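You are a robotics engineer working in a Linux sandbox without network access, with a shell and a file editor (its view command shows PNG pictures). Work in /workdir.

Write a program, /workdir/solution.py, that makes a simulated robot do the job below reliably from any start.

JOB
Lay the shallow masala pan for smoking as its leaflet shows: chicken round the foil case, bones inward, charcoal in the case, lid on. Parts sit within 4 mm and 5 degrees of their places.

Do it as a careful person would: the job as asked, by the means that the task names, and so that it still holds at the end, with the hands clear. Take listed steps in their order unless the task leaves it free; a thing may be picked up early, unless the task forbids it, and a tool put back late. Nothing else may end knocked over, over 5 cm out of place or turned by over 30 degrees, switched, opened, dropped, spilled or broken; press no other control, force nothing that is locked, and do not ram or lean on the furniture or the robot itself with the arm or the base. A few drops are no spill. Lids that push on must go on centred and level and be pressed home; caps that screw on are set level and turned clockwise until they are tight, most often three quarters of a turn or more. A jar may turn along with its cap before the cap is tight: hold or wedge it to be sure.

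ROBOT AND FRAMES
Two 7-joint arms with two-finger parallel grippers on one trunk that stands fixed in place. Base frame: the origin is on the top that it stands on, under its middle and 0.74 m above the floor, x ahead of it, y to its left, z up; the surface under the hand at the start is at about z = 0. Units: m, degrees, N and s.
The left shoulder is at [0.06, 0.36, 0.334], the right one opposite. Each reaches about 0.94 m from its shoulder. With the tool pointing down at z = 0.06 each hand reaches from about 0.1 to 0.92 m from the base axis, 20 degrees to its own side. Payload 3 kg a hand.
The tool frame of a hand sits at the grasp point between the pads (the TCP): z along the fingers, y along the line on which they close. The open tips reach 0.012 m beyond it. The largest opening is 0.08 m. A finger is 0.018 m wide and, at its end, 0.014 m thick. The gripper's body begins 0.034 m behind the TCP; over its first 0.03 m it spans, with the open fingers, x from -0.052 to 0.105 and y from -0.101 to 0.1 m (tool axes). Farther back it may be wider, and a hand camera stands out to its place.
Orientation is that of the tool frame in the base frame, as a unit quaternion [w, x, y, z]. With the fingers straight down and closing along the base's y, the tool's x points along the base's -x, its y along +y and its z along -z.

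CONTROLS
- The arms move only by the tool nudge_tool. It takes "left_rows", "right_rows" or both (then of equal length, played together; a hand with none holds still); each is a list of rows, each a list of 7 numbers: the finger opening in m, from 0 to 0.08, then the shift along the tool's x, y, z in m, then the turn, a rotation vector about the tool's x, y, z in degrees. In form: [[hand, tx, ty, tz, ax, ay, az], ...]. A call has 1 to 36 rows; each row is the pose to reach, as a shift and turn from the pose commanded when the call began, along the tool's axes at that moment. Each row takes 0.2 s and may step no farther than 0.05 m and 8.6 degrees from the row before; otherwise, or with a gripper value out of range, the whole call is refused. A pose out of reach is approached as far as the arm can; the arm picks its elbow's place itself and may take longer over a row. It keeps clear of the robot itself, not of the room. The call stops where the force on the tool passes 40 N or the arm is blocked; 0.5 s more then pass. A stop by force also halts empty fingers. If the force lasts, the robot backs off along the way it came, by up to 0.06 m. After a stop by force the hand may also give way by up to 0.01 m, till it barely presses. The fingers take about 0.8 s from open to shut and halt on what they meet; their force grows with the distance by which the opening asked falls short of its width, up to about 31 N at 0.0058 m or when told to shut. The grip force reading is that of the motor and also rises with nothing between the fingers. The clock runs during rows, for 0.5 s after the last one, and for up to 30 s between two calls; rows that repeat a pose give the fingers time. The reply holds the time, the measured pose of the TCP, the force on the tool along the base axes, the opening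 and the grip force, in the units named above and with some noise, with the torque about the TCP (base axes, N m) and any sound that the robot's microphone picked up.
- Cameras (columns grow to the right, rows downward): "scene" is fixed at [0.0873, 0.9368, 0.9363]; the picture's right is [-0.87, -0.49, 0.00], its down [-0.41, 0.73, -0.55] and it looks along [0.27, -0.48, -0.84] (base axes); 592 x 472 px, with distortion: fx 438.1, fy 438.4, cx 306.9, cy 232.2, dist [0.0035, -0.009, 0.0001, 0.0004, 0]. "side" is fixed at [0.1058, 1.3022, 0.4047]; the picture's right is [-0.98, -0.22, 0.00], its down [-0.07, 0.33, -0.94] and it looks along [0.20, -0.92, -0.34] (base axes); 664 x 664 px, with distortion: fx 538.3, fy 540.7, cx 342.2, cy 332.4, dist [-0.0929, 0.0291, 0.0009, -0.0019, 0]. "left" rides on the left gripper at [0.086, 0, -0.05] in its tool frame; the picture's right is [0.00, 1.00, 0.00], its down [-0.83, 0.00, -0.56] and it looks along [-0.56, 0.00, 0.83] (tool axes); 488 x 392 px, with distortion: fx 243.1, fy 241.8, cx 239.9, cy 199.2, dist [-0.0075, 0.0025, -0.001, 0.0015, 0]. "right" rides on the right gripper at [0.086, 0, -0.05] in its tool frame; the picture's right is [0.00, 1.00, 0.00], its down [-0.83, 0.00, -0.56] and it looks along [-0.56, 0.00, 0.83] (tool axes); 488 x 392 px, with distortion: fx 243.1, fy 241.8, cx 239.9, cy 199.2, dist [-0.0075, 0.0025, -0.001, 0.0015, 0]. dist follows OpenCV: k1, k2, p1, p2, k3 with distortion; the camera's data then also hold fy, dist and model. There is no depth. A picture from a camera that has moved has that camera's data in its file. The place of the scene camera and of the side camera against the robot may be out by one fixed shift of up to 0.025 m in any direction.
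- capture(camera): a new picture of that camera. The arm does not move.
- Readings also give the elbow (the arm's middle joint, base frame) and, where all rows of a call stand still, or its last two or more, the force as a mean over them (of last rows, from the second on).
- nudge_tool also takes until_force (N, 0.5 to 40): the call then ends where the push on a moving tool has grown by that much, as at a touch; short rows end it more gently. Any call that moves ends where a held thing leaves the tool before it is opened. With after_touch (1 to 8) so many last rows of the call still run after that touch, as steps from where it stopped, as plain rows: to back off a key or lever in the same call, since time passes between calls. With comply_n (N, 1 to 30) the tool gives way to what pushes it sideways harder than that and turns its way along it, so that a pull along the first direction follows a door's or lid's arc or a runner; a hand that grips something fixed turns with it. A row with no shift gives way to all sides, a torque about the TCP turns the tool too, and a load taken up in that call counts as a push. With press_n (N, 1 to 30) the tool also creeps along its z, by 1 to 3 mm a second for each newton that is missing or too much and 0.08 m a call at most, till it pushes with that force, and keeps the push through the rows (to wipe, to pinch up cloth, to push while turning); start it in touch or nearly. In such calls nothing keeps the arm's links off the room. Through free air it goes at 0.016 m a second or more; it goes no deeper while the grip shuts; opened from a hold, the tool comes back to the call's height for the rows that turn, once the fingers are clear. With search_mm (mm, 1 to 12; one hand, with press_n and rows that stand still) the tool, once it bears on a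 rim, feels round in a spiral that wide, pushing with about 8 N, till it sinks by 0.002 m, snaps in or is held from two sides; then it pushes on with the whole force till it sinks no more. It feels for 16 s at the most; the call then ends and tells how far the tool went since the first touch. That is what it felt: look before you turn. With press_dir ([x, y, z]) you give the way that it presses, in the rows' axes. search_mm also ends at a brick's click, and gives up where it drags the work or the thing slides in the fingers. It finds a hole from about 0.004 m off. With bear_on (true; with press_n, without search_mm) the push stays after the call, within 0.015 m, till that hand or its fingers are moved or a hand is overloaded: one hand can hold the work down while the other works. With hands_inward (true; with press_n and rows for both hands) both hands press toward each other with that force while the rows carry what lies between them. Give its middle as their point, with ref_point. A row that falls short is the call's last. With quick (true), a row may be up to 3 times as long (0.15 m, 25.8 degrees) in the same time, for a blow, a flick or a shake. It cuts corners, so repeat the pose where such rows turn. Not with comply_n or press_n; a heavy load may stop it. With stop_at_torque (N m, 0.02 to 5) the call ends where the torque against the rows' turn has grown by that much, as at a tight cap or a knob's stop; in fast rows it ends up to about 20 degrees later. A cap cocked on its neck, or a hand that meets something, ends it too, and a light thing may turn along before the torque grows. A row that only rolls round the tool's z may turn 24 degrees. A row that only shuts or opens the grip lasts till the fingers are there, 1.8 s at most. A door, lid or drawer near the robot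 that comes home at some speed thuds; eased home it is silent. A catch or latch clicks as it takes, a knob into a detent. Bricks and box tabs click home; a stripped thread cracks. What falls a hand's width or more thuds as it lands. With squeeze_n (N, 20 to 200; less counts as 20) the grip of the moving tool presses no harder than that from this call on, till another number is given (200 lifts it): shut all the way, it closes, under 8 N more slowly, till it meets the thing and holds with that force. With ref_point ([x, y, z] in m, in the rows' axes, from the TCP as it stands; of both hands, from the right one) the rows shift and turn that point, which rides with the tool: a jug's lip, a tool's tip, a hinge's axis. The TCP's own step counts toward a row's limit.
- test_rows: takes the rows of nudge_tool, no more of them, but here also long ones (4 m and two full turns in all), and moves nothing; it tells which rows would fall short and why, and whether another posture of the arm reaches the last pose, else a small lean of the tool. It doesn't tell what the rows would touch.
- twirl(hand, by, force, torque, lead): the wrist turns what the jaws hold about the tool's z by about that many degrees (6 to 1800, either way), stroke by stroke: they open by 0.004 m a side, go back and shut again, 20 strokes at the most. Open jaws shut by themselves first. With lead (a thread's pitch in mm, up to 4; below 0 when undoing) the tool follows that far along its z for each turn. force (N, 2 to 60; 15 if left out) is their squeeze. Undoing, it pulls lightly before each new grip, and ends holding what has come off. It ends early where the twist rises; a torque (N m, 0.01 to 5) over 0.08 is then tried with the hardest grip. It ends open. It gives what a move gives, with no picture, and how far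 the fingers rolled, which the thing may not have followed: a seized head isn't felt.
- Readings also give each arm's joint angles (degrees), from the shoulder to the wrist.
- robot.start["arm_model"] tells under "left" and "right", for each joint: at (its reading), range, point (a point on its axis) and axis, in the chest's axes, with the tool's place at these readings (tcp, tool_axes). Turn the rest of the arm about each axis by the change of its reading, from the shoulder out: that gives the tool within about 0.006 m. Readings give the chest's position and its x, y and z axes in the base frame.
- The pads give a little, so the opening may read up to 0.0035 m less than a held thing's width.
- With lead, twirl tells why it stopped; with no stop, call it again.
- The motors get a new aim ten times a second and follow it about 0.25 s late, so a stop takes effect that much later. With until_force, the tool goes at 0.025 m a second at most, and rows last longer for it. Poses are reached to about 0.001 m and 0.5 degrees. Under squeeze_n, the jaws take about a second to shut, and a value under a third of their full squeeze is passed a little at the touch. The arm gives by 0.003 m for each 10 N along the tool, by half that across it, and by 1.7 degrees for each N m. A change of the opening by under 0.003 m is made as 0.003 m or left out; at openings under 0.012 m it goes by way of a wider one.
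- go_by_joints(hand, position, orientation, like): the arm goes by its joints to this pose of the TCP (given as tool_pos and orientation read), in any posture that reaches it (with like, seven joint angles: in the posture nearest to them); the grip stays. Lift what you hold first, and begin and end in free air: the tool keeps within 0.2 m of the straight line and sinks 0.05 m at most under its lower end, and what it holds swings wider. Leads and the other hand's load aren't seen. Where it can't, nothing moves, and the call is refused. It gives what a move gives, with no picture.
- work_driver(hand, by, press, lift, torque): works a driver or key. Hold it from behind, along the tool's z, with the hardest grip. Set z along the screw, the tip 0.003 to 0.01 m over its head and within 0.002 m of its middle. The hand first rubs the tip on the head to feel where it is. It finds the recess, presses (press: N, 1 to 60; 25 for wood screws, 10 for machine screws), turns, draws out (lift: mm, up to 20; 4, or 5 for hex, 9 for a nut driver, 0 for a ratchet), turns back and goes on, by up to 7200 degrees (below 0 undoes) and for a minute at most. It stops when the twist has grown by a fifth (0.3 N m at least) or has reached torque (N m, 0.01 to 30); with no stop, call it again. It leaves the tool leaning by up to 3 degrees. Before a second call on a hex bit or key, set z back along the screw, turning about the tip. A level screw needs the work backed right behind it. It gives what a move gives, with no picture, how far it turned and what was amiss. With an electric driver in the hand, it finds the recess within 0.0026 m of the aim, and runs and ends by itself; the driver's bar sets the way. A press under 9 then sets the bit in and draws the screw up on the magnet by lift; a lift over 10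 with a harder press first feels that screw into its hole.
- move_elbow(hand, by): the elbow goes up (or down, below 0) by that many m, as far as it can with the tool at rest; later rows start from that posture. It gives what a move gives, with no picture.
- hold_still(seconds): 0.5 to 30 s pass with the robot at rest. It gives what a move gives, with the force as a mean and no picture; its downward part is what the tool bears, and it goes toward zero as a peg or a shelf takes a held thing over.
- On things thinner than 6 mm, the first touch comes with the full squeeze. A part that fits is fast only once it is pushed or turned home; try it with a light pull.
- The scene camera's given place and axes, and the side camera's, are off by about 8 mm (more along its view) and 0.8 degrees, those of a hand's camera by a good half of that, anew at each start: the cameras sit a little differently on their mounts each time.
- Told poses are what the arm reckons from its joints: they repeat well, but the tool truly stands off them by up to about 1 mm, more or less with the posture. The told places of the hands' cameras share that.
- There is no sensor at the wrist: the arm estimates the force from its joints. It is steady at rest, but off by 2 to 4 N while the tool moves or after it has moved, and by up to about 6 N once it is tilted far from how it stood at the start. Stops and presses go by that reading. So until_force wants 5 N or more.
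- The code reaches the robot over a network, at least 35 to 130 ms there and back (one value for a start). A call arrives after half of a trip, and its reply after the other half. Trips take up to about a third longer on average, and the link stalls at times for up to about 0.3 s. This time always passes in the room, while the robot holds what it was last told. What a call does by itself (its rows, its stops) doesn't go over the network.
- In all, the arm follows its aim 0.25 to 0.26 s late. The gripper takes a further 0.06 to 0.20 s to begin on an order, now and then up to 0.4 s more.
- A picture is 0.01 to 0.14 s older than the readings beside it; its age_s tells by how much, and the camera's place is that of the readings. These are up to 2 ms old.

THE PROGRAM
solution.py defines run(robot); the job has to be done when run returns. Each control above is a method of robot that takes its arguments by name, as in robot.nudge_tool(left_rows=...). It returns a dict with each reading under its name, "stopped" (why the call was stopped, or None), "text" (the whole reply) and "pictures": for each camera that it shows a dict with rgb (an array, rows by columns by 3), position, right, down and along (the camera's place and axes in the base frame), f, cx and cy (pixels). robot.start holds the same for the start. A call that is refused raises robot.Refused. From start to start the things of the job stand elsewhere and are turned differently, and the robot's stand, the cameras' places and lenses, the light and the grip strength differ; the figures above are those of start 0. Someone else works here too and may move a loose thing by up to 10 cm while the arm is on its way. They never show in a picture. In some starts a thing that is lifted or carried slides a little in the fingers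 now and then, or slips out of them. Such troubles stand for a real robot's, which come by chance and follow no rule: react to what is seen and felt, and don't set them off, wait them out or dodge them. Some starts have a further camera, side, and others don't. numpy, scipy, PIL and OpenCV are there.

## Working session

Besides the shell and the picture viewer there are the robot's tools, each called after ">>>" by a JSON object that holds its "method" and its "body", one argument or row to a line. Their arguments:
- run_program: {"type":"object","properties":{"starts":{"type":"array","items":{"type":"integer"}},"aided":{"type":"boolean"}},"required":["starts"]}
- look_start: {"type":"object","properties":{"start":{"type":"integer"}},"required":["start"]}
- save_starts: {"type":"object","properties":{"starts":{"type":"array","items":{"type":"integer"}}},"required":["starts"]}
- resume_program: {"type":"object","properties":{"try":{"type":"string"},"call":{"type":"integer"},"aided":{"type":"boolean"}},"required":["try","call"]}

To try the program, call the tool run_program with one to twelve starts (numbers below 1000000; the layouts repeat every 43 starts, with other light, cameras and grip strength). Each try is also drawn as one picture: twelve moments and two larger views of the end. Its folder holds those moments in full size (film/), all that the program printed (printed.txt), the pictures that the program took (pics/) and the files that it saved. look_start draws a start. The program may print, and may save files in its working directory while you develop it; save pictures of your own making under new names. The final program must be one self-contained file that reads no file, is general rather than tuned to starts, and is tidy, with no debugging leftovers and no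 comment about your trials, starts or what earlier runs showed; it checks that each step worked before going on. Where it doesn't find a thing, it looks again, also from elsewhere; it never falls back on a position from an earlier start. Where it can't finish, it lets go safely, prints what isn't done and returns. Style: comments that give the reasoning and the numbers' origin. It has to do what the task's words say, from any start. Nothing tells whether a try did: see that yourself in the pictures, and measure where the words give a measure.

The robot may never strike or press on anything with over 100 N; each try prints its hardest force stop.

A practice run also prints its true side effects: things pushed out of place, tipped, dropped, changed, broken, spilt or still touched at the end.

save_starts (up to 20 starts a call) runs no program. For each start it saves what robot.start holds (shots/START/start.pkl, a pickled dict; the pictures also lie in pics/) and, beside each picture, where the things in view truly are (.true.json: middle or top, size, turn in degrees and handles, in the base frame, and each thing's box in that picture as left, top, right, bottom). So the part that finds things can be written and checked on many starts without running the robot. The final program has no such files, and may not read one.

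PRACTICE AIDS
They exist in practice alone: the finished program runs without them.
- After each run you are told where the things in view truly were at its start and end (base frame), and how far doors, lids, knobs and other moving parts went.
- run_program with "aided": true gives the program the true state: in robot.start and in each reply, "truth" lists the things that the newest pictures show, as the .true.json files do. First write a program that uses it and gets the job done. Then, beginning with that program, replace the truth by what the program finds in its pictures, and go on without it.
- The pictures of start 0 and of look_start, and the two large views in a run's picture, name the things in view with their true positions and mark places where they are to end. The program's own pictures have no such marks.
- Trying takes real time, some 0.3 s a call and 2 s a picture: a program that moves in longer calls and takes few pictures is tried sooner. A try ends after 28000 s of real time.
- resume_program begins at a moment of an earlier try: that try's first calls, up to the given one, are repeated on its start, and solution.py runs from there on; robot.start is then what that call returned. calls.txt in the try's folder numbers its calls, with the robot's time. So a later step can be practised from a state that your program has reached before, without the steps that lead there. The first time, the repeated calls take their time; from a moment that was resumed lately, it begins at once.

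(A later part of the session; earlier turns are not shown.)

>>> {"method": "run_program", "body": {
  "starts": [172,176,187,189,201,204,205,208,212,179],
  "aided": true
}}

```text
start 172: the program ran to its end; ended at 61 s after 49 calls; force stops 0; side effects: none; picture: runs/026_start172/film.png
truly, at the start (base frame, m): shallow masala pan middle [0.336, 0.457, 0.038], turned 0.0 degrees; marinated drumstick middle [0.199, 0.797, 0.019], turned -4.0 degrees; marinated drumstick middle [0.199, 0.729, 0.019], turned -4.0 degrees; marinated thigh chunk middle [0.198, 0.661, 0.02], turned -4.0 degrees; marinated drumstick middle [0.297, 0.796, 0.019], turned 0.0 degrees; marinated drumstick middle [0.297, 0.728, 0.019], turned 0.0 degrees; marinated thigh chunk middle [0.296, 0.66, 0.02], turned 0.0 degrees; marinated drumstick middle [0.395, 0.796, 0.019], turned 4.0 degrees; marinated drumstick middle [0.395, 0.728, 0.019], turned 4.0 degrees; marinated thigh chunk middle [0.394, 0.66, 0.02], turned 4.0 degrees; pleated foil case middle [0.562, 0.346, 0.015], turned 3.0 degrees; charcoal chunk middle [0.447, 0.028, 0.012], turned -53.0 degrees; domed pan lid middle [0.237, 0.158, 0.029], turned 83.0 degrees; green tikka cube middle [0.446, -0.055, 0.026], turned -83.0 degrees; green tikka cube middle [0.446, -0.125, 0.026], turned -97.0 degrees; orange tikka cube middle [0.379, -0.055, 0.026], turned -97.0 degrees
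truly, at the end (base frame, m): shallow masala pan middle [0.336, 0.457, 0.038], turned 0.0 degrees; marinated drumstick middle [0.199, 0.797, 0.019], turned -4.0 degrees; marinated drumstick middle [0.199, 0.729, 0.019], turned -4.0 degrees; marinated thigh chunk middle [0.198, 0.661, 0.02], turned -4.0 degrees; marinated drumstick middle [0.297, 0.796, 0.019], turned 0.0 degrees; marinated drumstick middle [0.297, 0.728, 0.019], turned 0.0 degrees; marinated thigh chunk middle [0.296, 0.66, 0.02], turned 0.0 degrees; marinated drumstick middle [0.395, 0.796, 0.019], turned 4.0 degrees; marinated drumstick middle [0.395, 0.728, 0.019], turned 4.0 degrees; marinated thigh chunk middle [0.394, 0.66, 0.02], turned 4.0 degrees; pleated foil case middle [0.562, 0.346, 0.015], turned 3.0 degrees; charcoal chunk middle [0.447, 0.028, 0.012], turned -53.0 degrees; domed pan lid middle [0.237, 0.158, 0.029], turned 83.0 degrees; onion chunk middle [0.245, -0.055, 0.021], turned -90.0 degrees; paneer cube middle [0.312, -0.055, 0.022], turned -97.0 degrees; orange tikka cube middle [0.379, -0.055, 0.026], turned -97.0 degrees
truly, parts that move: light switch rocker turns from -7 (shut) to 7 (open) degrees: 7 at the start, 7 to 7 on the way, 7 at the end
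None
VIEW calib 90 115 [115. 112. 126.]
leg [-44. -47.  31. 170.  20.  57. -66.] [-2. -1.  2. -0.  2.  0. -1.] None 25.5
leg [-48. -46.  32. 169.  24.  59. -38.] [-2. -1.  3. -0.  2.  1. -2.] None 26.9
leg [-51. -45.  32. 167.  27.  62. -10.] [ 0.  0. -0.  0. -0. -0.  0.] None 28.4
leg [-54. -44.  33. 166.  30.  64.  18.] [-1. -0.  1. -0.  1.  0. -0.] None 29.9
move [0.3239 0.4611 0.2387] [-0.1 -0.2  0.1] 0.4 [-55. -44.  34. 166.  31.  65.  17.] [-0.5, 0.3, -1.7] 0.08 None
VIEW calib -90 -115 [84. 95. 82.]
leg [-66. -25.  30. 150.   7.  66. -12.] [ 2.  1. -2. -0. -1. -0.  1.] None 32.3
leg [-76.  -6.  26. 134. -17.  68. -42.] [ 7.  0. -7.  0. -1.  0.  0.] None 34.0
move [0.2976 0.7283 0.2637] [ 0.7 -0.6 -0.2] 0.2 [-69.  -5.  19. 134. -18.  68. -41.] [-0.9, -0.1, 0.0] 0.08 None
VIEW tray 180 [ 0.  3.  6.  9. 12. 15.]
leg [-42.   6.  20. 128. -11.  65. -17.] [-1.  0.  1. -0. -0.  0.  0.] None 37.4
leg [-15.  16.  22. 122.  -4.  62.   8.] [ 1. -0. -1. -0. -0.  0. -0.] None 39.0
leg [ 12.  27.  24. 116.   4.  59.  33.] [ 0. -0. -0.  0.  0. -0. -0.] None 41.3
move [0.4722 0.028  0.1185] [-1.1 -1.1  0.3] 0.4 [ 13.  27.  23. 116.   4.  59.  33.] [-0.1, 1.6, -0.2] 0.08 None
VIEW coal a 180 [ 0.  3.  6.  9. 12. 15.]
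leg [ 15.   3.  30. 147. -13.  27.  57.] [ 2. -0. -2.  0. -0. -0.  0.] None 44.7
move [0.3835 0.028  0.1551] [ 0.  -0.3 -0.6] 0.4 [ 17.   3.  28. 147. -12.  27.  56.] [0.7, 0.1, -0.8] 0.08 None
VIEW coal b 180 [ 0.  3.  6.  9. 12. 15.]
leg [  3.   7.  21. 130.  -7.  54.  30.] [ 2. -0. -2.  0.  1. -0. -0.] None 47.9
leg [-11.  11.  13. 113.  -2.  80.   3.] [ 4. -0. -4. -0.  1.  0. -1.] None 49.4
move [0.5629 0.346  0.2593] [ 0.2  0.7 -0. ] 0.3 [ -7.  11.   9. 112.  -1.  81.   3.] [-0.3, -0.1, -0.3] 0.08 None
VIEW case far 180 [ 0.  3.  6.  9. 12. 15.]
leg [  1.   2.   4. 109. -27.  94. -14.] [-6. -0.  6.  0.  0. -0.  0.] None 52.5
leg [ -8.  24.  17. 118. -24.  61. -21.] [ 1. -0. -1. -0.  0. -0. -0.] None 54.1
move [0.5798 0.3282 0.1215] [-0.7 -0.1 -0.1] 0.3 [ -7.  24.  16. 118. -24.  61. -21.] [-1.0, 1.7, 0.3] 0.08 None
VIEW case 135 [inf  3. inf  9. inf 15.]
leg [-12.  -0.  30. 131.   0.  69. -14.] [ 7.  0. -7.  0. -0. -0.  0.] None 56.7
leg [-16. -25.  45. 145.  24.  77.  -7.] [-0. -0.  0.  0.  0. -0. -0.] None 58.2
leg [-21. -49.  60. 159.  48.  86.   0.] [ 2.  3. -2.  0. -2. -2.  2.] None 59.6
move [0.2483 0.158  0.2142] [-0.1  0.1  0.2] 0.2 [-18. -46.  57. 159.  46.  83.   2.] [0.2, 1.3, -0.5] 0.08 None
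VIEW lid 180 [  0.   3. 133.   9. 145. 173.]

start 176: the program ran to its end; ended at 62 s after 51 calls; force stops 0; side effects: none; picture: runs/026_start176/film.png
truly, at the start (base frame, m): shallow masala pan middle [0.336, 0.529, 0.038], turned -5.0 degrees; marinated drumstick middle [0.207, 0.872, 0.019], turned -5.0 degrees; marinated drumstick middle [0.206, 0.804, 0.019], turned -5.0 degrees; marinated thigh chunk middle [0.204, 0.736, 0.02], turned -5.0 degrees; marinated drumstick middle [0.305, 0.871, 0.019], turned -1.0 degrees; marinated drumstick middle [0.304, 0.803, 0.019], turned -1.0 degrees; marinated thigh chunk middle [0.302, 0.735, 0.02], turned -1.0 degrees; marinated drumstick middle [0.403, 0.869, 0.019], turned 3.0 degrees; marinated drumstick middle [0.402, 0.801, 0.019], turned 3.0 degrees; marinated thigh chunk middle [0.4, 0.733, 0.02], turned 3.0 degrees; pleated foil case middle [0.508, 0.222, 0.015], turned -103.0 degrees; charcoal chunk middle [0.588, 0.442, 0.012], turned -165.0 degrees; domed pan lid middle [0.249, 0.228, 0.029], turned 2.0 degrees; green tikka cube middle [0.446, -0.025, 0.026], turned -97.0 degrees; green tikka cube middle [0.445, 0.045, 0.026], turned -83.0 degrees; green tikka cube middle [0.446, -0.095, 0.026], turned -90.0 degrees
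truly, at the end (base frame, m): shallow masala pan middle [0.336, 0.529, 0.038], turned -5.0 degrees; marinated drumstick middle [0.207, 0.872, 0.019], turned -5.0 degrees; marinated drumstick middle [0.206, 0.804, 0.019], turned -5.0 degrees; marinated thigh chunk middle [0.204, 0.736, 0.02], turned -5.0 degrees; marinated drumstick middle [0.305, 0.871, 0.019], turned -1.0 degrees; marinated drumstick middle [0.304, 0.803, 0.019], turned -1.0 degrees; marinated thigh chunk middle [0.302, 0.735, 0.02], turned -1.0 degrees; marinated drumstick middle [0.403, 0.869, 0.019], turned 3.0 degrees; marinated drumstick middle [0.402, 0.801, 0.019], turned 3.0 degrees; marinated thigh chunk middle [0.4, 0.733, 0.02], turned 3.0 degrees; pleated foil case middle [0.508, 0.222, 0.015], turned -103.0 degrees; charcoal chunk middle [0.588, 0.442, 0.012], turned -165.0 degrees; domed pan lid middle [0.249, 0.228, 0.029], turned 2.0 degrees; onion chunk middle [0.244, 0.045, 0.021], turned -90.0 degrees; paneer cube middle [0.311, 0.045, 0.022], turned -97.0 degrees; orange tikka cube middle [0.378, 0.045, 0.026], turned -97.0 degrees
truly, parts that move: light switch rocker turns from -7 (shut) to 7 (open) degrees: 7 at the start, 7 to 7 on the way, 7 at the end
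  1. -1.] None 26.1
leg [-92. -68.  64. 161.  56.  77. -77.] [ 2.  3. -1.  0. -2. -3.  2.] None 27.6
leg [-93. -64.  62. 160.  55.  77. -46.] [ 0.  1. -0.  0. -0. -1.  0.] None 29.1
leg [-94. -59.  61. 159.  53.  77. -16.] [-0. -1.  0. -0.  0.  0.  0.] None 30.6
leg [-95. -55.  59. 158.  52.  76.  15.] [ 1.  2. -1.  0. -1. -1.  1.] None 32.1
move [0.336  0.5305 0.2387] [-0.3 -0.3  0.2] 0.1 [-94. -53.  58. 158.  50.  75.  16.] [-0.6, 0.6, 0.0] 0.0801 None
VIEW calib -90 -90 [0. 3. 6.]
leg [-99. -32.  58. 145.  24.  74.  -2.] [-3. -3.  3. -0.  2.  1. -2.] None 34.4
leg [-104.  -11.   57.  133.   -2.   73.  -21.] [ 4.  1. -4. -0. -1.  0.  1.] None 35.9
leg [-109.    9.   56.  121.  -28.   72.  -39.] [ 2. -0. -2. -0.  1.  0. -1.] None 37.3
move [0.3046 0.8027 0.2637] [ 0.  -0.1  0.6] 0.2 [-107.    9.   54.  121.  -27.   72.  -40.] [0.5, 1.8, -0.1] 0.0801 None
VIEW tray 180 [ 0.  3.  6.  9. 12. 15.]
leg [-81.  26.  58. 120. -36.  81. -20.] [-0.  0.  1. -0. -0.  0.  0.] None 40.5
leg [-55.  44.  63. 119. -44.  91.  -1.] [ 0. -1. -0.  0.  0. -1. -0.] None 42.2
leg [-49.  41.  53. 111. -50.  73. -15.] [ 2. -2. -3.  0.  2. -1. -1.] None 44.2
move [0.6058 0.4242 0.1185] [-0.  0.  0.] 0.3 [-47.  39.  50. 111. -48.  71. -16.] [1.3, 1.8, 1.0] 0.0801 None
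VIEW coal a 135 [inf  3. inf  9. inf 15.]
leg [-53.  22.  49. 129. -27.  48. -11.] [ 2. -1. -2.  0.  2. -0. -1.] None 46.5
leg [-59.   5.  48. 147.  -6.  24.  -6.] [-2.  0.  2. -0. -1.  0.  1.] None 48.6
move [0.5245 0.442  0.1551] [0.5 0.  0.6] 0.2 [-61.   5.  49. 147.  -7.  24.  -5.] [-0.4, 0.2, -1.2] 0.0801 None
VIEW coal b 180 [ 0.  3.  6. inf 12. inf]
leg [-51.   7.  53. 134.  -4.  51.   6.] [-0. -0. -0.  0.  0. -0. -0.] None 51.7
leg [-41.   9.  57. 121.  -1.  77.  18.] [ 0. -0.  0.  0.  0.  0.  0.] None 53.1
move [0.5089 0.222  0.2593] [ 0.2  0.6 -0.5] 0.3 [-41.   9.  57. 121.  -1.  77.  18.] [0.6, 0.7, -0.8] 0.0801 None
VIEW case far 180 [ 0.  3.  6.  9. 12. 15.]
leg [-35.  33.  51. 120. -21.  64.  30.] [ 2. -1. -2.  0.  2. -1. -1.] None 56.3
move [0.5332 0.222  0.1215] [-0.1 -0.6  0.2] 0.3 [-33.  32.  49. 120. -19.  64.  29.] [0.3, 0.5, -0.6] 0.0801 None
VIEW case 180 [ 0.  3.  6.  9. 12. 15.]
leg [-58.  44.  84. 141. -29.  75.  30.] [ 0. -2. -0.  0.  2. -1. -2.] None 58.9
leg [-84.  56. 118. 161. -40.  87.  30.] [ 0.  1. -0.  0. -1.  0.  1.] None 60.7
move [0.257  0.22   0.2142] [ 0.2 -0.3  0.4] 0.2 [-83.  56. 118. 161. -40.  87.  31.] [0.3, 0.8, -0.5] 0.0801 None
VIEW lid 135 [ 59.  32. 166.  94.  inf 152.]

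start 187: the program ran to its end; ended at 53 s after 47 calls; force stops 0; side effects: none; picture: runs/026_start187/film.png
truly, at the start (base frame, m): shallow masala pan middle [0.296, 0.446, 0.038], turned -3.0 degrees; marinated drumstick middle [0.186, 0.785, 0.019], turned 4.0 degrees; marinated drumstick middle [0.196, 0.718, 0.019], turned 4.0 degrees; marinated thigh chunk middle [0.206, 0.651, 0.02], turned 4.0 degrees; marinated drumstick middle [0.283, 0.8, 0.019], turned 8.0 degrees; marinated drumstick middle [0.293, 0.733, 0.019], turned 8.0 degrees; marinated thigh chunk middle [0.303, 0.665, 0.02], turned 8.0 degrees; marinated drumstick middle [0.38, 0.815, 0.019], turned 12.0 degrees; marinated drumstick middle [0.39, 0.747, 0.019], turned 12.0 degrees; marinated thigh chunk middle [0.4, 0.68, 0.02], turned 12.0 degrees; pleated foil case middle [0.463, 0.2, 0.015], turned 144.0 degrees; charcoal chunk middle [0.46, 0.023, 0.012], turned -92.0 degrees; domed pan lid middle [0.205, 0.142, 0.029], turned 91.0 degrees; kebab stand leaflet middle [0.634, -0.38, 0.133], turned -90.0 degrees; green tikka cube middle [0.446, -0.195, 0.026], turned -90.0 degrees; orange tikka cube middle [0.379, -0.195, 0.026], turned -83.0 degrees
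truly, at the end (base frame, m): shallow masala pan middle [0.296, 0.446, 0.038], turned -3.0 degrees; marinated drumstick middle [0.186, 0.785, 0.019], turned 4.0 degrees; marinated drumstick middle [0.196, 0.718, 0.019], turned 4.0 degrees; marinated thigh chunk middle [0.206, 0.651, 0.02], turned 4.0 degrees; marinated drumstick middle [0.283, 0.8, 0.019], turned 8.0 degrees; marinated drumstick middle [0.293, 0.733, 0.019], turned 8.0 degrees; marinated thigh chunk middle [0.303, 0.665, 0.02], turned 8.0 degrees; marinated drumstick middle [0.38, 0.815, 0.019], turned 12.0 degrees; marinated drumstick middle [0.39, 0.747, 0.019], turned 12.0 degrees; marinated thigh chunk middle [0.4, 0.68, 0.02], turned 12.0 degrees; pleated foil case middle [0.463, 0.2, 0.015], turned 144.0 degrees; charcoal chunk middle [0.46, 0.023, 0.012], turned -92.0 degrees; domed pan lid middle [0.205, 0.142, 0.029], turned 91.0 degrees; onion chunk middle [0.244, -0.055, 0.021], turned -90.0 degrees; paneer cube middle [0.311, -0.055, 0.022], turned -97.0 degrees; orange tikka cube middle [0.378, -0.055, 0.026], turned -97.0 degrees
] 0.1 [ 34. -78. -51. 172. -56.  90. -37.] [1.0, -0.4, 0.8] 0.0802 None
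VIEW calib 90 115 [220. 210.  inf]
leg [ 32. -78. -53. 172. -53.  88.  -7.] [-0. -0.  0.  0. -0. -0.  0.] None 21.8
leg [ 30. -77. -54. 171. -51.  87.  22.] [ 1. -2. -1. -0. -1.  2.  1.] None 23.3
leg [ 28. -77. -56. 170. -49.  85.  52.] [ 1. -2. -1. -0. -1.  1.  1.] None 24.7
leg [ 26. -76. -57. 170. -47.  84.  81.] [ 2. -2. -1. -0. -1.  2.  2.] None 26.2
move [0.2839 0.4501 0.2387] [ 0.3  0.3 -0.1] 0.1 [ 28. -79. -59. 169. -48.  86.  83.] [1.2, -0.6, 0.0] 0.0802 None
VIEW calib -90 -115 [175.  inf 171.]
leg [ 31. -64. -66. 156. -48.  86.  49.] [-2.  4.  2.  0.  3. -3. -2.] None 28.6
leg [ 34. -50. -72. 143. -48.  86.  16.] [ 1. -2. -0. -0. -1.  2.  1.] None 30.1
leg [ 37. -36. -79. 130. -48.  86. -18.] [-1.  3.  0.  0.  2. -2. -1.] None 31.7
move [0.2939 0.7327 0.2637] [ 0.7 -0.1 -0.2] 0.3 [ 36. -33. -79. 130. -46.  84. -19.] [0.4, 2.4, 1.0] 0.0802 None
VIEW tray 180 [ 0.  3.  6.  9. 12. 15.]
leg [ 36. -13. -53. 124. -25.  77.  -5.] [-0.  0.  0. -0.  0.  0. -0.] None 34.9
leg [ 36.   7. -28. 118.  -4.  69.  10.] [ 0. -0. -1.  0. -0. -0.  0.] None 37.1
leg [ 37.  27.  -2. 112.  16.  62.  24.] [-1. -0.  1. -0. -1.  0.  1.] None 38.6
move [0.4852 0.023  0.1185] [0.2 1.  0.1] 0.3 [ 36.  27.  -1. 112.  16.  62.  24.] [1.0, 0.9, 2.0] 0.0802 None
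VIEW coal a 180 [ 0.  3.  6.  9. 12. 15.]
leg [ 42.   4.   3. 145. -10.  27.  54.] [ 1. -0. -1. -0.  0.  0. -0.] None 41.3
move [0.3965 0.023  0.1551] [-0.5 -0.6 -0.5] 0.1 [ 43.   4.   2. 145. -10.  27.  54.] [2.2, -0.1, 1.2] 0.0802 None
VIEW coal b 180 [ 0.  3.  6.  9. 12. 15.]
leg [ 28.   2.   4. 136.  -1.  51.  34.] [ 7. -0. -7.  0.  0.  0. -0.] None 44.3
leg [ 13.  -1.   6. 128.   8.  76.  15.] [ 15.  -0. -15.   0.  -0.  -0.   0.] None 45.6
move [0.4639 0.2    0.2593] [-0.  -0.3  0.2] 0.2 [ 27.  -1.  -9. 128.   8.  76.  15.] [0.5, -0.6, -0.5] 0.0802 None
VIEW case far 180 [ 0.  3.  6.  9. 12. 15.]
leg [ 31.  17. -12. 128.  13.  59.   9.] [ 0.  0. -1. -0.  0.  0. -0.] None 48.0
move [0.4882 0.2    0.1215] [-0.2 -0.9 -0.7] 0.4 [ 31.  17. -13. 128.  13.  59.   9.] [1.0, 0.8, -1.2] 0.0802 None
VIEW case 180 [ 0.  3.  6.  9. 12. 15.]
leg [ 34.  -4.   3. 144.  12.  64.   5.] [ 6. -0. -6.  0. -0. -0.  0.] None 50.2
leg [ 36. -25.  19. 159.  11.  69.   0.] [ 0. -0. -0.  0. -0. -0.  0.] None 51.7
move [0.213  0.134  0.2142] [-0.   0.1  0.2] 0.5 [ 36. -25.  18. 159.  11.  69.  -0.] [1.4, 1.6, 0.5] 0.0802 None
VIEW lid 135 [ 22.   3. 184.   9. 125.  inf]

start 189: the program ran to its end; ended at 54 s after 47 calls; force stops 0; side effects: none; picture: runs/026_start189/film.png
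truly, at the start (base frame, m): shallow masala pan middle [0.319, 0.419, 0.038], turned 1.0 degrees; marinated drumstick middle [0.171, 0.771, 0.019], turned 11.0 degrees; marinated drumstick middle [0.189, 0.705, 0.019], turned 11.0 degrees; marinated thigh chunk middle [0.206, 0.639, 0.02], turned 11.0 degrees; marinated drumstick middle [0.266, 0.797, 0.019], turned 15.0 degrees; marinated drumstick middle [0.284, 0.731, 0.019], turned 15.0 degrees; marinated thigh chunk middle [0.301, 0.665, 0.02], turned 15.0 degrees; marinated drumstick middle [0.36, 0.822, 0.019], turned 19.0 degrees; marinated drumstick middle [0.378, 0.757, 0.019], turned 19.0 degrees; marinated thigh chunk middle [0.395, 0.691, 0.02], turned 19.0 degrees; pleated foil case middle [0.53, 0.226, 0.015], turned 58.0 degrees; charcoal chunk middle [0.439, 0.091, 0.012], turned -54.0 degrees; domed pan lid middle [0.242, 0.135, 0.029], turned -85.0 degrees; kebab stand leaflet middle [0.634, -0.38, 0.133], turned -90.0 degrees; steel chicken tray middle [0.283, 0.729, 0.006], turned -75.0 degrees; green tikka cube middle [0.446, -0.195, 0.026], turned -90.0 degrees
truly, at the end (base frame, m): shallow masala pan middle [0.319, 0.419, 0.038], turned 1.0 degrees; marinated drumstick middle [0.171, 0.771, 0.019], turned 11.0 degrees; marinated drumstick middle [0.189, 0.705, 0.019], turned 11.0 degrees; marinated thigh chunk middle [0.206, 0.639, 0.02], turned 11.0 degrees; marinated drumstick middle [0.266, 0.797, 0.019], turned 15.0 degrees; marinated drumstick middle [0.284, 0.731, 0.019], turned 15.0 degrees; marinated thigh chunk middle [0.301, 0.665, 0.02], turned 15.0 degrees; marinated drumstick middle [0.36, 0.822, 0.019], turned 19.0 degrees; marinated drumstick middle [0.378, 0.757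, 0.019], turned 19.0 degrees; marinated thigh chunk middle [0.395, 0.691, 0.02], turned 19.0 degrees; pleated foil case middle [0.53, 0.226, 0.015], turned 58.0 degrees; charcoal chunk middle [0.439, 0.091, 0.012], turned -54.0 degrees; domed pan lid middle [0.242, 0.135, 0.029], turned -85.0 degrees; onion chunk middle [0.244, -0.055, 0.021], turned -90.0 degrees; paneer cube middle [0.311, -0.055, 0.022], turned -97.0 degrees; orange tikka cube middle [0.378, -0.055, 0.026], turned -97.0 degrees
0.4 [ 27. -58. -38. 172. -42.  72. -42.] [1.3, 0.6, -1.6] 0.0799 None
VIEW calib 90 115 [168. 165. 181.]
leg [ 25. -59. -40. 171. -40.  71. -12.] [-2.  1.  2.  0.  2. -1. -2.] None 22.6
leg [ 24. -59. -42. 171. -37.  70.  17.] [-3.  2.  3.  0.  3. -2. -2.] None 24.1
leg [ 23. -59. -44. 171. -35.  69.  46.] [-2.  2.  3.  0.  3. -2. -2.] None 25.5
leg [ 21. -59. -46. 170. -33.  68.  75.] [ 2. -2. -3. -0. -3.  2.  2.] None 27.1
move [0.3069 0.4231 0.2387] [-0.   0.2 -0. ] 0.2 [ 24. -62. -48. 170. -35.  70.  77.] [0.0, -0.8, -1.5] 0.0799 None
VIEW calib -90 -115 [149. 160. 149.]
leg [ 24. -48. -56. 158. -36.  72.  42.] [-2.  3.  2.  0.  2. -2. -2.] None 29.6
leg [ 24. -35. -65. 145. -37.  75.   8.] [-1.  2.  1.  0.  2. -1. -2.] None 31.4
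leg [ 25. -21. -73. 133. -37.  77. -27.] [-1.  1.  1.  0.  1. -1. -1.] None 32.9
move [0.2843 0.7309 0.2637] [-0.2  0.1  0.2] 0.4 [ 23. -20. -71. 134. -37.  76. -27.] [0.1, -0.5, -1.3] 0.0799 None
VIEW tray 180 [ 0.  3.  6.  9. 12. 15.]
leg [ 25.  -7. -47. 130. -20.  70. -11.] [-1.  0.  1. -0.  0. -0. -1.] None 36.1
leg [ 26.   6. -22. 127.  -4.  64.   5.] [ 0.  0. -0.  0.  0. -0. -0.] None 38.3
leg [ 28.  20.   2. 124.  13.  58.  21.] [ 0. -0. -0.  0. -0. -0.  0.] None 39.7
move [0.4642 0.091  0.1185] [-0.2  0.6 -0.1] 0.0 [ 28.  20.   2. 124.  13.  58.  21.] [1.7, -0.9, -0.6] 0.0799 None
VIEW coal a 180 [ 0.  3.  6.  9. 12. 15.]
leg [ 31.  -4.  10. 156.  -8.  24.  48.] [ 6. -0. -6.  0. -1. -0.  1.] None 42.3
move [0.3755 0.091  0.1551] [ 0.6 -0.9 -0.5] 0.2 [ 37.  -4.   4. 156.  -9.  24.  49.] [0.9, -1.4, -1.0] 0.0799 None
VIEW coal b 180 [ 0.  3.  6.  9. 12. 15.]
leg [ 23.   2.   4. 136.  -2.  51.  30.] [ 7. -0. -7.  0.  0. -0. -0.] None 45.4
leg [  9.   8.   5. 116.   5.  79.  12.] [ 0. -0. -0.  0.  0. -0. -0.] None 46.8
move [0.5309 0.226  0.2593] [ 0.3 -0.8  0.6] 0.2 [ 10.   8.   4. 116.   5.  79.  12.] [1.1, 0.3, -1.0] 0.0799 None
VIEW case far 180 [ 0.  3.  6.  9. 12. 15.]
leg [  6.  24.   8. 116.   3.  63.  12.] [ 0.  0. -0. -0.  0. -0.  0.] None 48.9
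move [0.5552 0.226  0.1215] [ 0.5  0.4 -0.2] 0.2 [  6.  24.   7. 116.   3.  63.  12.] [1.0, 1.1, -0.9] 0.0799 None
VIEW case 180 [ 0.  3.  6.  9. 12. 15.]
leg [ 10.  -1.  18. 137.  16.  65.  16.] [ 2. -0. -2.  0. -0. -0.  0.] None 51.2
leg [ 14. -26.  28. 159.  28.  67.  21.] [ 0.  0. -1. -0. -0.  0. -0.] None 53.4
move [0.2533 0.135  0.2142] [-0.8 -0.6  0.3] 0.2 [ 15. -26.  27. 159.  28.  67.  21.] [0.6, 1.5, -0.7] 0.0799 None
VIEW lid 180 [  0.   3.  98.   9. 131. 176.]

start 201: the program crashed; ended at 12 s after 10 calls; force stops 0; side effects: none; picture: runs/026_start201/film.png
truly, at the start (base frame, m): shallow masala pan middle [0.333, 0.059, 0.038], turned -2.0 degrees; marinated drumstick middle [0.253, 0.435, 0.019], turned -6.0 degrees; marinated drumstick middle [0.251, 0.367, 0.019], turned -6.0 degrees; marinated thigh chunk middle [0.248, 0.299, 0.02], turned -6.0 degrees; marinated drumstick middle [0.351, 0.431, 0.019], turned -2.0 degrees; marinated drumstick middle [0.349, 0.363, 0.019], turned -2.0 degrees; marinated thigh chunk middle [0.346, 0.295, 0.02], turned -2.0 degrees; marinated drumstick middle [0.449, 0.428, 0.019], turned 2.0 degrees; marinated drumstick middle [0.447, 0.36, 0.019], turned 2.0 degrees; marinated thigh chunk middle [0.444, 0.292, 0.02], turned 2.0 degrees; pleated foil case middle [0.596, -0.288, 0.015], turned 135.0 degrees; charcoal chunk middle [0.637, -0.117, 0.012], turned 110.0 degrees; domed pan lid middle [0.352, -0.246, 0.029], turned -104.0 degrees; steel chicken tray middle [0.347, 0.362, 0.006], turned -92.0 degrees; smoking leaflet middle [0.628, 0.237, 0.133], turned -91.0 degrees; light switch rocker middle [0.734, 0.35, 0.453], turned to 7.0 degrees (shut -7.0, open 7.0)
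truly, at the end (base frame, m): shallow masala pan middle [0.333, 0.059, 0.038], turned -2.0 degrees; marinated drumstick middle [0.253, 0.435, 0.019], turned -6.0 degrees; marinated drumstick middle [0.251, 0.367, 0.019], turned -6.0 degrees; marinated thigh chunk middle [0.248, 0.299, 0.02], turned -6.0 degrees; marinated drumstick middle [0.351, 0.431, 0.019], turned -2.0 degrees; marinated drumstick middle [0.349, 0.363, 0.019], turned -2.0 degrees; marinated thigh chunk middle [0.346, 0.295, 0.02], turned -2.0 degrees; marinated drumstick middle [0.449, 0.428, 0.019], turned 2.0 degrees; marinated drumstick middle [0.447, 0.36, 0.019], turned 2.0 degrees; marinated thigh chunk middle [0.444, 0.292, 0.02], turned 2.0 degrees; pleated foil case middle [0.596, -0.288, 0.015], turned 135.0 degrees; charcoal chunk middle [0.637, -0.117, 0.012], turned 110.0 degrees; domed pan lid middle [0.352, -0.246, 0.029], turned -104.0 degrees; light switch rocker middle [0.734, 0.35, 0.453], turned to 7.0 degrees (shut -7.0, open 7.0); onion chunk middle [0.244, -0.595, 0.021], turned -97.0 degrees; paneer cube middle [0.311, -0.595, 0.022], turned -83.0 degrees
truly, parts that move: light switch rocker turns from -7 (shut) to 7 (open) degrees: 7 at the start, 7 to 7 on the way, 7 at the end
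leg [21. 18.  8. 88. -5. 78. 49.] [-0. -0. -0.  0.  0. -0.  0.] None 1.3
leg [  0.   7.   5. 121. -10.  91.  55.] [ 4. -0. -4.  0.  0. -0. -0.] None 3.1
leg [-25. -15.  -4. 130.  -9.  84.  42.] [ 0.  0. -0. -0. -0.  0. -0.] None 4.8
leg [-51. -36. -13. 139.  -8.  77.  30.] [ 0. -0. -0.  0. -0. -0.  0.] None 6.5
move [ 0.2  -0.7   0.42] [ 0.6 -0.2  0.2] 0.4 [-51. -36. -14. 139.  -8.  76.  31.] [-1.1, -1.3, 0.9] 0.08 None
grip 0.08 0.08 0.0 None
leg [-22. -16.  13. 124.   3.  82.  -9.] [-1. -0.  1.  0.  0. -0. -0.] None 9.9
leg [-23. -12.  26.  97.   6. 116.   3.] [ 1. -0. -1.  0.  0. -0.  0.] None 11.4
move [0.461  0.3    0.5414] [-0.1  0.1  0.9] 0.3 [-22. -12.  25.  97.   6. 116.   3.] [-0.9, -1.1, -1.3] 0.08 None
Traceback (most recent call last):
  File "solution.py", line 668, in run
    try: work(robot)
         ~~~~^^^^^^^
  File "solution.py", line 688, in work
    if abs(p[1]-0.46)>0.1: L.travel([Pose(np.array([0.40,p[1]-0.16,0.62])-R@CAMERA_AT,R)]); r=snap(robot,L,'overview2')
                           ~~~~~~~~^^^^^^^^^^^^^^^^^^^^^^^^^^^^^^^^^^^^^^^^^^^^^^^^^^^^^^^
  File "solution.py", line 336, in travel
    raise OutOfReach("the %s arm finds no way to %s" % (self.side, stroke[-1].p.round(3)))
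<run_path>.OutOfReach: the left arm finds no way to [ 0.461 -0.101  0.541]

start 204: the program crashed; ended at 12 s after 9 calls; force stops 0; side effects: none; picture: runs/026_start204/film.png
truly, at the start (base frame, m): shallow masala pan middle [0.339, 0.061, 0.038], turned -1.0 degrees; marinated drumstick middle [0.236, 0.407, 0.019], turned -4.0 degrees; marinated drumstick middle [0.237, 0.339, 0.019], turned -4.0 degrees; marinated thigh chunk middle [0.236, 0.271, 0.02], turned -4.0 degrees; marinated drumstick middle [0.334, 0.407, 0.019], turned 0.0 degrees; marinated drumstick middle [0.335, 0.339, 0.019], turned 0.0 degrees; marinated thigh chunk middle [0.334, 0.271, 0.02], turned 0.0 degrees; marinated drumstick middle [0.432, 0.408, 0.019], turned 4.0 degrees; marinated drumstick middle [0.433, 0.34, 0.019], turned 4.0 degrees; marinated thigh chunk middle [0.432, 0.272, 0.02], turned 4.0 degrees; pleated foil case middle [0.636, -0.051, 0.015], turned -173.0 degrees; charcoal chunk middle [0.524, -0.273, 0.012], turned -67.0 degrees; domed pan lid middle [0.342, -0.228, 0.029], turned -86.0 degrees; smoking leaflet middle [0.623, 0.243, 0.133], turned -89.0 degrees; door lever middle [0.772, 0.711, 0.281], turned to -0.0 degrees (shut 0.0, open 40.0); steel chicken tray middle [0.333, 0.338, 0.006], turned -90.0 degrees
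truly, at the end (base frame, m): shallow masala pan middle [0.339, 0.061, 0.038], turned -1.0 degrees; marinated drumstick middle [0.236, 0.407, 0.019], turned -4.0 degrees; marinated drumstick middle [0.237, 0.339, 0.019], turned -4.0 degrees; marinated thigh chunk middle [0.236, 0.271, 0.02], turned -4.0 degrees; marinated drumstick middle [0.334, 0.407, 0.019], turned 0.0 degrees; marinated drumstick middle [0.335, 0.339, 0.019], turned 0.0 degrees; marinated thigh chunk middle [0.334, 0.271, 0.02], turned 0.0 degrees; marinated drumstick middle [0.432, 0.408, 0.019], turned 4.0 degrees; marinated drumstick middle [0.433, 0.34, 0.019], turned 4.0 degrees; marinated thigh chunk middle [0.432, 0.272, 0.02], turned 4.0 degrees; pleated foil case middle [0.636, -0.051, 0.015], turned -173.0 degrees; charcoal chunk middle [0.524, -0.273, 0.012], turned -67.0 degrees; domed pan lid middle [0.342, -0.228, 0.029], turned -86.0 degrees; onion chunk middle [0.244, -0.595, 0.021], turned -97.0 degrees; paneer cube middle [0.311, -0.595, 0.022], turned -83.0 degrees; onion chunk middle [0.244, -0.525, 0.021], turned -83.0 degrees
truly, parts that move: door lever turns from 0 (shut) to 40 (open) degrees: -0 at the start, -0 to -0 on the way, -0 at the end
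leg [ -7.  -3.   2. 118.  -1.  65.  25.] [ 12.   0. -12.  -0.  -1.   0.   1.] None 2.4
leg [-35. -19.  -1. 129.  -1.  70.  25.] [ 1.  0. -1. -0. -0.  0.  0.] None 5.0
leg [-64. -35.  -3. 139.  -2.  76.  24.] [ 2. -0. -1.  0. -0. -0.  0.] None 6.6
move [ 0.2  -0.7   0.42] [ 0.4  0.2 -0.5] 0.5 [-63. -35.  -4. 139.  -3.  76.  25.] [-0.1, 0.2, -0.2] 0.0799 None
grip 0.08 0.0799 0.0 None
leg [-10. -17.   5. 118.   2.  90.  -5.] [-2. -0.  1.  0.  0. -0. -0.] None 9.7
leg [ -4. -11.  10.  97.   4. 116.   6.] [-3. -0.  3.  0.  0. -0. -1.] None 11.0
move [0.461  0.3    0.5414] [-0.1  0.6 -0. ] 0.4 [ -8. -11.  12.  97.   5. 116.   6.] [0.6, 0.0, -1.9] 0.0799 None
Traceback (most recent call last):
  File "solution.py", line 668, in run
    try: work(robot)
         ~~~~^^^^^^^
  File "solution.py", line 688, in work
    if abs(p[1]-0.46)>0.1: L.travel([Pose(np.array([0.40,p[1]-0.16,0.62])-R@CAMERA_AT,R)]); r=snap(robot,L,'overview2')
                           ~~~~~~~~^^^^^^^^^^^^^^^^^^^^^^^^^^^^^^^^^^^^^^^^^^^^^^^^^^^^^^^
  File "solution.py", line 336, in travel
    raise OutOfReach("the %s arm finds no way to %s" % (self.side, stroke[-1].p.round(3)))
<run_path>.OutOfReach: the left arm finds no way to [ 0.461 -0.099  0.541]

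start 205: the program ran to its end; ended at 61 s after 53 calls; force stops 0; side effects: none; picture: runs/026_start205/film.png
truly, at the start (base frame, m): shallow masala pan middle [0.321, 0.535, 0.038], turned 0.0 degrees; marinated drumstick middle [0.163, 0.874, 0.019], turned -8.0 degrees; marinated drumstick middle [0.158, 0.806, 0.019], turned -8.0 degrees; marinated thigh chunk middle [0.153, 0.738, 0.02], turned -8.0 degrees; marinated drumstick middle [0.261, 0.867, 0.019], turned -4.0 degrees; marinated drumstick middle [0.256, 0.8, 0.019], turned -4.0 degrees; marinated thigh chunk middle [0.251, 0.732, 0.02], turned -4.0 degrees; marinated drumstick middle [0.359, 0.861, 0.019], turned 0.0 degrees; marinated drumstick middle [0.354, 0.793, 0.019], turned 0.0 degrees; marinated thigh chunk middle [0.349, 0.725, 0.02], turned 0.0 degrees; pleated foil case middle [0.57, 0.341, 0.015], turned -56.0 degrees; charcoal chunk middle [0.579, 0.489, 0.012], turned 68.0 degrees; domed pan lid middle [0.312, 0.239, 0.029], turned -84.0 degrees; green tikka cube middle [0.446, 0.045, 0.026], turned -83.0 degrees; green tikka cube middle [0.446, -0.025, 0.026], turned -97.0 degrees; orange tikka cube middle [0.378, 0.045, 0.026], turned -97.0 degrees
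truly, at the end (base frame, m): shallow masala pan middle [0.321, 0.535, 0.038], turned 0.0 degrees; marinated drumstick middle [0.163, 0.874, 0.019], turned -8.0 degrees; marinated drumstick middle [0.158, 0.806, 0.019], turned -8.0 degrees; marinated thigh chunk middle [0.153, 0.738, 0.02], turned -8.0 degrees; marinated drumstick middle [0.261, 0.867, 0.019], turned -4.0 degrees; marinated drumstick middle [0.256, 0.8, 0.019], turned -4.0 degrees; marinated thigh chunk middle [0.251, 0.732, 0.02], turned -4.0 degrees; marinated drumstick middle [0.359, 0.861, 0.019], turned 0.0 degrees; marinated drumstick middle [0.354, 0.793, 0.019], turned 0.0 degrees; marinated thigh chunk middle [0.349, 0.725, 0.02], turned 0.0 degrees; pleated foil case middle [0.57, 0.341, 0.015], turned -56.0 degrees; charcoal chunk middle [0.579, 0.489, 0.012], turned 68.0 degrees; domed pan lid middle [0.312, 0.239, 0.029], turned -84.0 degrees; paneer cube middle [0.311, 0.045, 0.022], turned -97.0 degrees; orange tikka cube middle [0.378, 0.045, 0.026], turned -97.0 degrees; onion chunk middle [0.244, 0.045, 0.021], turned -90.0 degrees
truly, parts that move: light switch rocker turns from -7 (shut) to 7 (open) degrees: 7 at the start, 7 to 7 on the way, 7 at the end
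53.  78. -19.] [-1. -2.  1. -0.  1.  1. -1.] None 29.2
leg [-97. -57.  59. 159.  52.  78.  12.] [ 2.  2. -1.  0. -2. -2.  1.] None 30.8
move [0.321  0.5365 0.2387] [-0.1  0.7  0.2] 0.2 [-95. -54.  58. 159.  50.  76.  13.] [-0.7, -0.6, 0.0] 0.0801 None
VIEW calib -90 -90 [4. 7. 9.]
leg [-109.  -35.   65.  148.   25.   73.   -6.] [ 1.  1. -1. -0. -1. -0.  1.] None 33.1
leg [-124.  -16.   72.  138.   -0.   70.  -26.] [ 3.  2. -3. -0. -2.  0.  2.] None 34.5
leg [-138.    3.   80.  127.  -25.   68.  -45.] [ 11.  -1. -11.  -0.   2.  -0.  -1.] None 35.9
move [0.2569 0.7996 0.2637] [ 0.1 -0.8  0.1] 0.2 [-127.    1.   69.  128.  -24.   67.  -46.] [0.2, 0.2, 1.6] 0.0801 None
VIEW tray 180 [ 0.  3.  6.  9. 12. 15.]
leg [-101.   21.   73.  129.  -40.   75.  -33.] [ 3. -3. -4.  0.  3. -2. -2.] None 38.8
leg [-75.  41.  77. 131. -57.  83. -21.] [ 1. -3. -2.  0.  2. -2. -1.] None 40.3
leg [-69.  40.  66. 127. -76.  63. -45.] [-1.  2.  1. -0. -1.  2.  0.] None 41.6
move [0.579  0.4638 0.1185] [ 0.4  0.  -0.2] 0.2 [-70.  42.  67. 127. -77.  64. -44.] [-2.4, -0.4, -0.7] 0.0801 None
VIEW coal a 90 [inf inf inf  9. inf 15.]
leg [-73.  42.  79. 130. -76.  60. -18.] [ 1. -3. -2.  0.  2. -3. -0.] None 44.0
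leg [-77.  41.  91. 132. -75.  56.   8.] [ 0. -3. -1.  0.  2. -2. -1.] None 45.4
leg [-80.  41. 102. 135. -75.  52.  35.] [-0. -1.  0. -0.  1. -1. -0.] None 46.8
leg [-104.   45.   84.  141.  -65.   48.   27.] [ 0. -3. -1.  0.  2. -2. -1.] None 48.3
move [0.5155 0.489  0.1551] [ 0.9 -0.8  0.7] 0.1 [-103.   42.   83.  141.  -62.   46.   26.] [-0.9, -1.2, -1.0] 0.0801 None
VIEW coal b 180 [ 0.  3.  6. inf 12. inf]
leg [-83.  43.  84. 127. -56.  70.  10.] [ 0. -3. -1.  0.  2. -2. -1.] None 51.4
leg [-64.  43.  85. 112. -49.  94.  -6.] [ 0. -4. -2.  0.  2. -2. -2.] None 52.8
move [0.5707 0.3403 0.2593] [ 0.4 -0.4 -0.1] 0.3 [-63.  40.  83. 113. -46.  92.  -8.] [-1.4, 0.6, 0.2] 0.0801 None
VIEW case far 135 [inf  3.  6.  9. 12. 15.]
leg [-47.  46.  62. 112. -53.  79.  -3.] [-0.  1.  1. -0. -1.  1.  0.] None 55.8
move [0.5878 0.3232 0.1215] [-0.7  0.3 -0.5] 0.1 [-48.  47.  63. 112. -54.  79.  -3.] [-1.4, -0.3, -0.2] 0.0801 None
VIEW case 135 [inf  3.  6.  9. 12. 15.]
leg [-70.  50.  87. 134. -44.  78.  26.] [ 0. -3. -1.  0.  2. -2. -2.] None 58.3
leg [-93.  53. 111. 155. -34.  77.  54.] [-0. -0.  0.  0.  0. -0. -0.] None 59.8
move [0.3233 0.239  0.2142] [-0.1 -0.2  0.3] 0.1 [-93.  53. 111. 155. -34.  77.  54.] [1.9, -0.6, 1.5] 0.0801 None
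VIEW lid 180 [  0.   3.  55.  16.  inf 100.]

start 208: the program ran to its end; ended at 60 s after 51 calls; force stops 0; side effects: none; picture: runs/026_start208/film.png
truly, at the start (base frame, m): shallow masala pan middle [0.339, 0.455, 0.038], turned -2.0 degrees; marinated drumstick middle [0.13, 0.812, 0.019], turned -4.0 degrees; marinated drumstick middle [0.129, 0.744, 0.019], turned -4.0 degrees; marinated thigh chunk middle [0.128, 0.676, 0.02], turned -4.0 degrees; marinated drumstick middle [0.228, 0.812, 0.019], turned 0.0 degrees; marinated drumstick middle [0.227, 0.744, 0.019], turned 0.0 degrees; marinated thigh chunk middle [0.226, 0.676, 0.02], turned 0.0 degrees; marinated drumstick middle [0.326, 0.811, 0.019], turned 4.0 degrees; marinated drumstick middle [0.325, 0.743, 0.019], turned 4.0 degrees; marinated thigh chunk middle [0.324, 0.675, 0.02], turned 4.0 degrees; pleated foil case middle [0.485, 0.172, 0.015], turned 26.0 degrees; charcoal chunk middle [0.587, 0.343, 0.012], turned -96.0 degrees; domed pan lid middle [0.242, 0.149, 0.029], turned -97.0 degrees; green tikka cube middle [0.446, -0.055, 0.026], turned -83.0 degrees; green tikka cube middle [0.446, -0.125, 0.026], turned -97.0 degrees; orange tikka cube middle [0.379, -0.055, 0.026], turned -97.0 degrees
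truly, at the end (base frame, m): shallow masala pan middle [0.339, 0.455, 0.038], turned -2.0 degrees; marinated drumstick middle [0.13, 0.812, 0.019], turned -4.0 degrees; marinated drumstick middle [0.129, 0.744, 0.019], turned -4.0 degrees; marinated thigh chunk middle [0.128, 0.676, 0.02], turned -4.0 degrees; marinated drumstick middle [0.228, 0.812, 0.019], turned 0.0 degrees; marinated drumstick middle [0.227, 0.744, 0.019], turned 0.0 degrees; marinated thigh chunk middle [0.226, 0.676, 0.02], turned 0.0 degrees; marinated drumstick middle [0.326, 0.811, 0.019], turned 4.0 degrees; marinated drumstick middle [0.325, 0.743, 0.019], turned 4.0 degrees; marinated thigh chunk middle [0.324, 0.675, 0.02], turned 4.0 degrees; pleated foil case middle [0.485, 0.172, 0.015], turned 26.0 degrees; charcoal chunk middle [0.587, 0.343, 0.012], turned -96.0 degrees; domed pan lid middle [0.242, 0.149, 0.029], turned -97.0 degrees; onion chunk middle [0.245, -0.055, 0.021], turned -90.0 degrees; paneer cube middle [0.312, -0.055, 0.022], turned -97.0 degrees; orange tikka cube middle [0.379, -0.055, 0.026], turned -97.0 degrees
truly, parts that move: light switch rocker turns from -7 (shut) to 7 (open) degrees: 7 at the start, 7 to 7 on the way, 7 at the end
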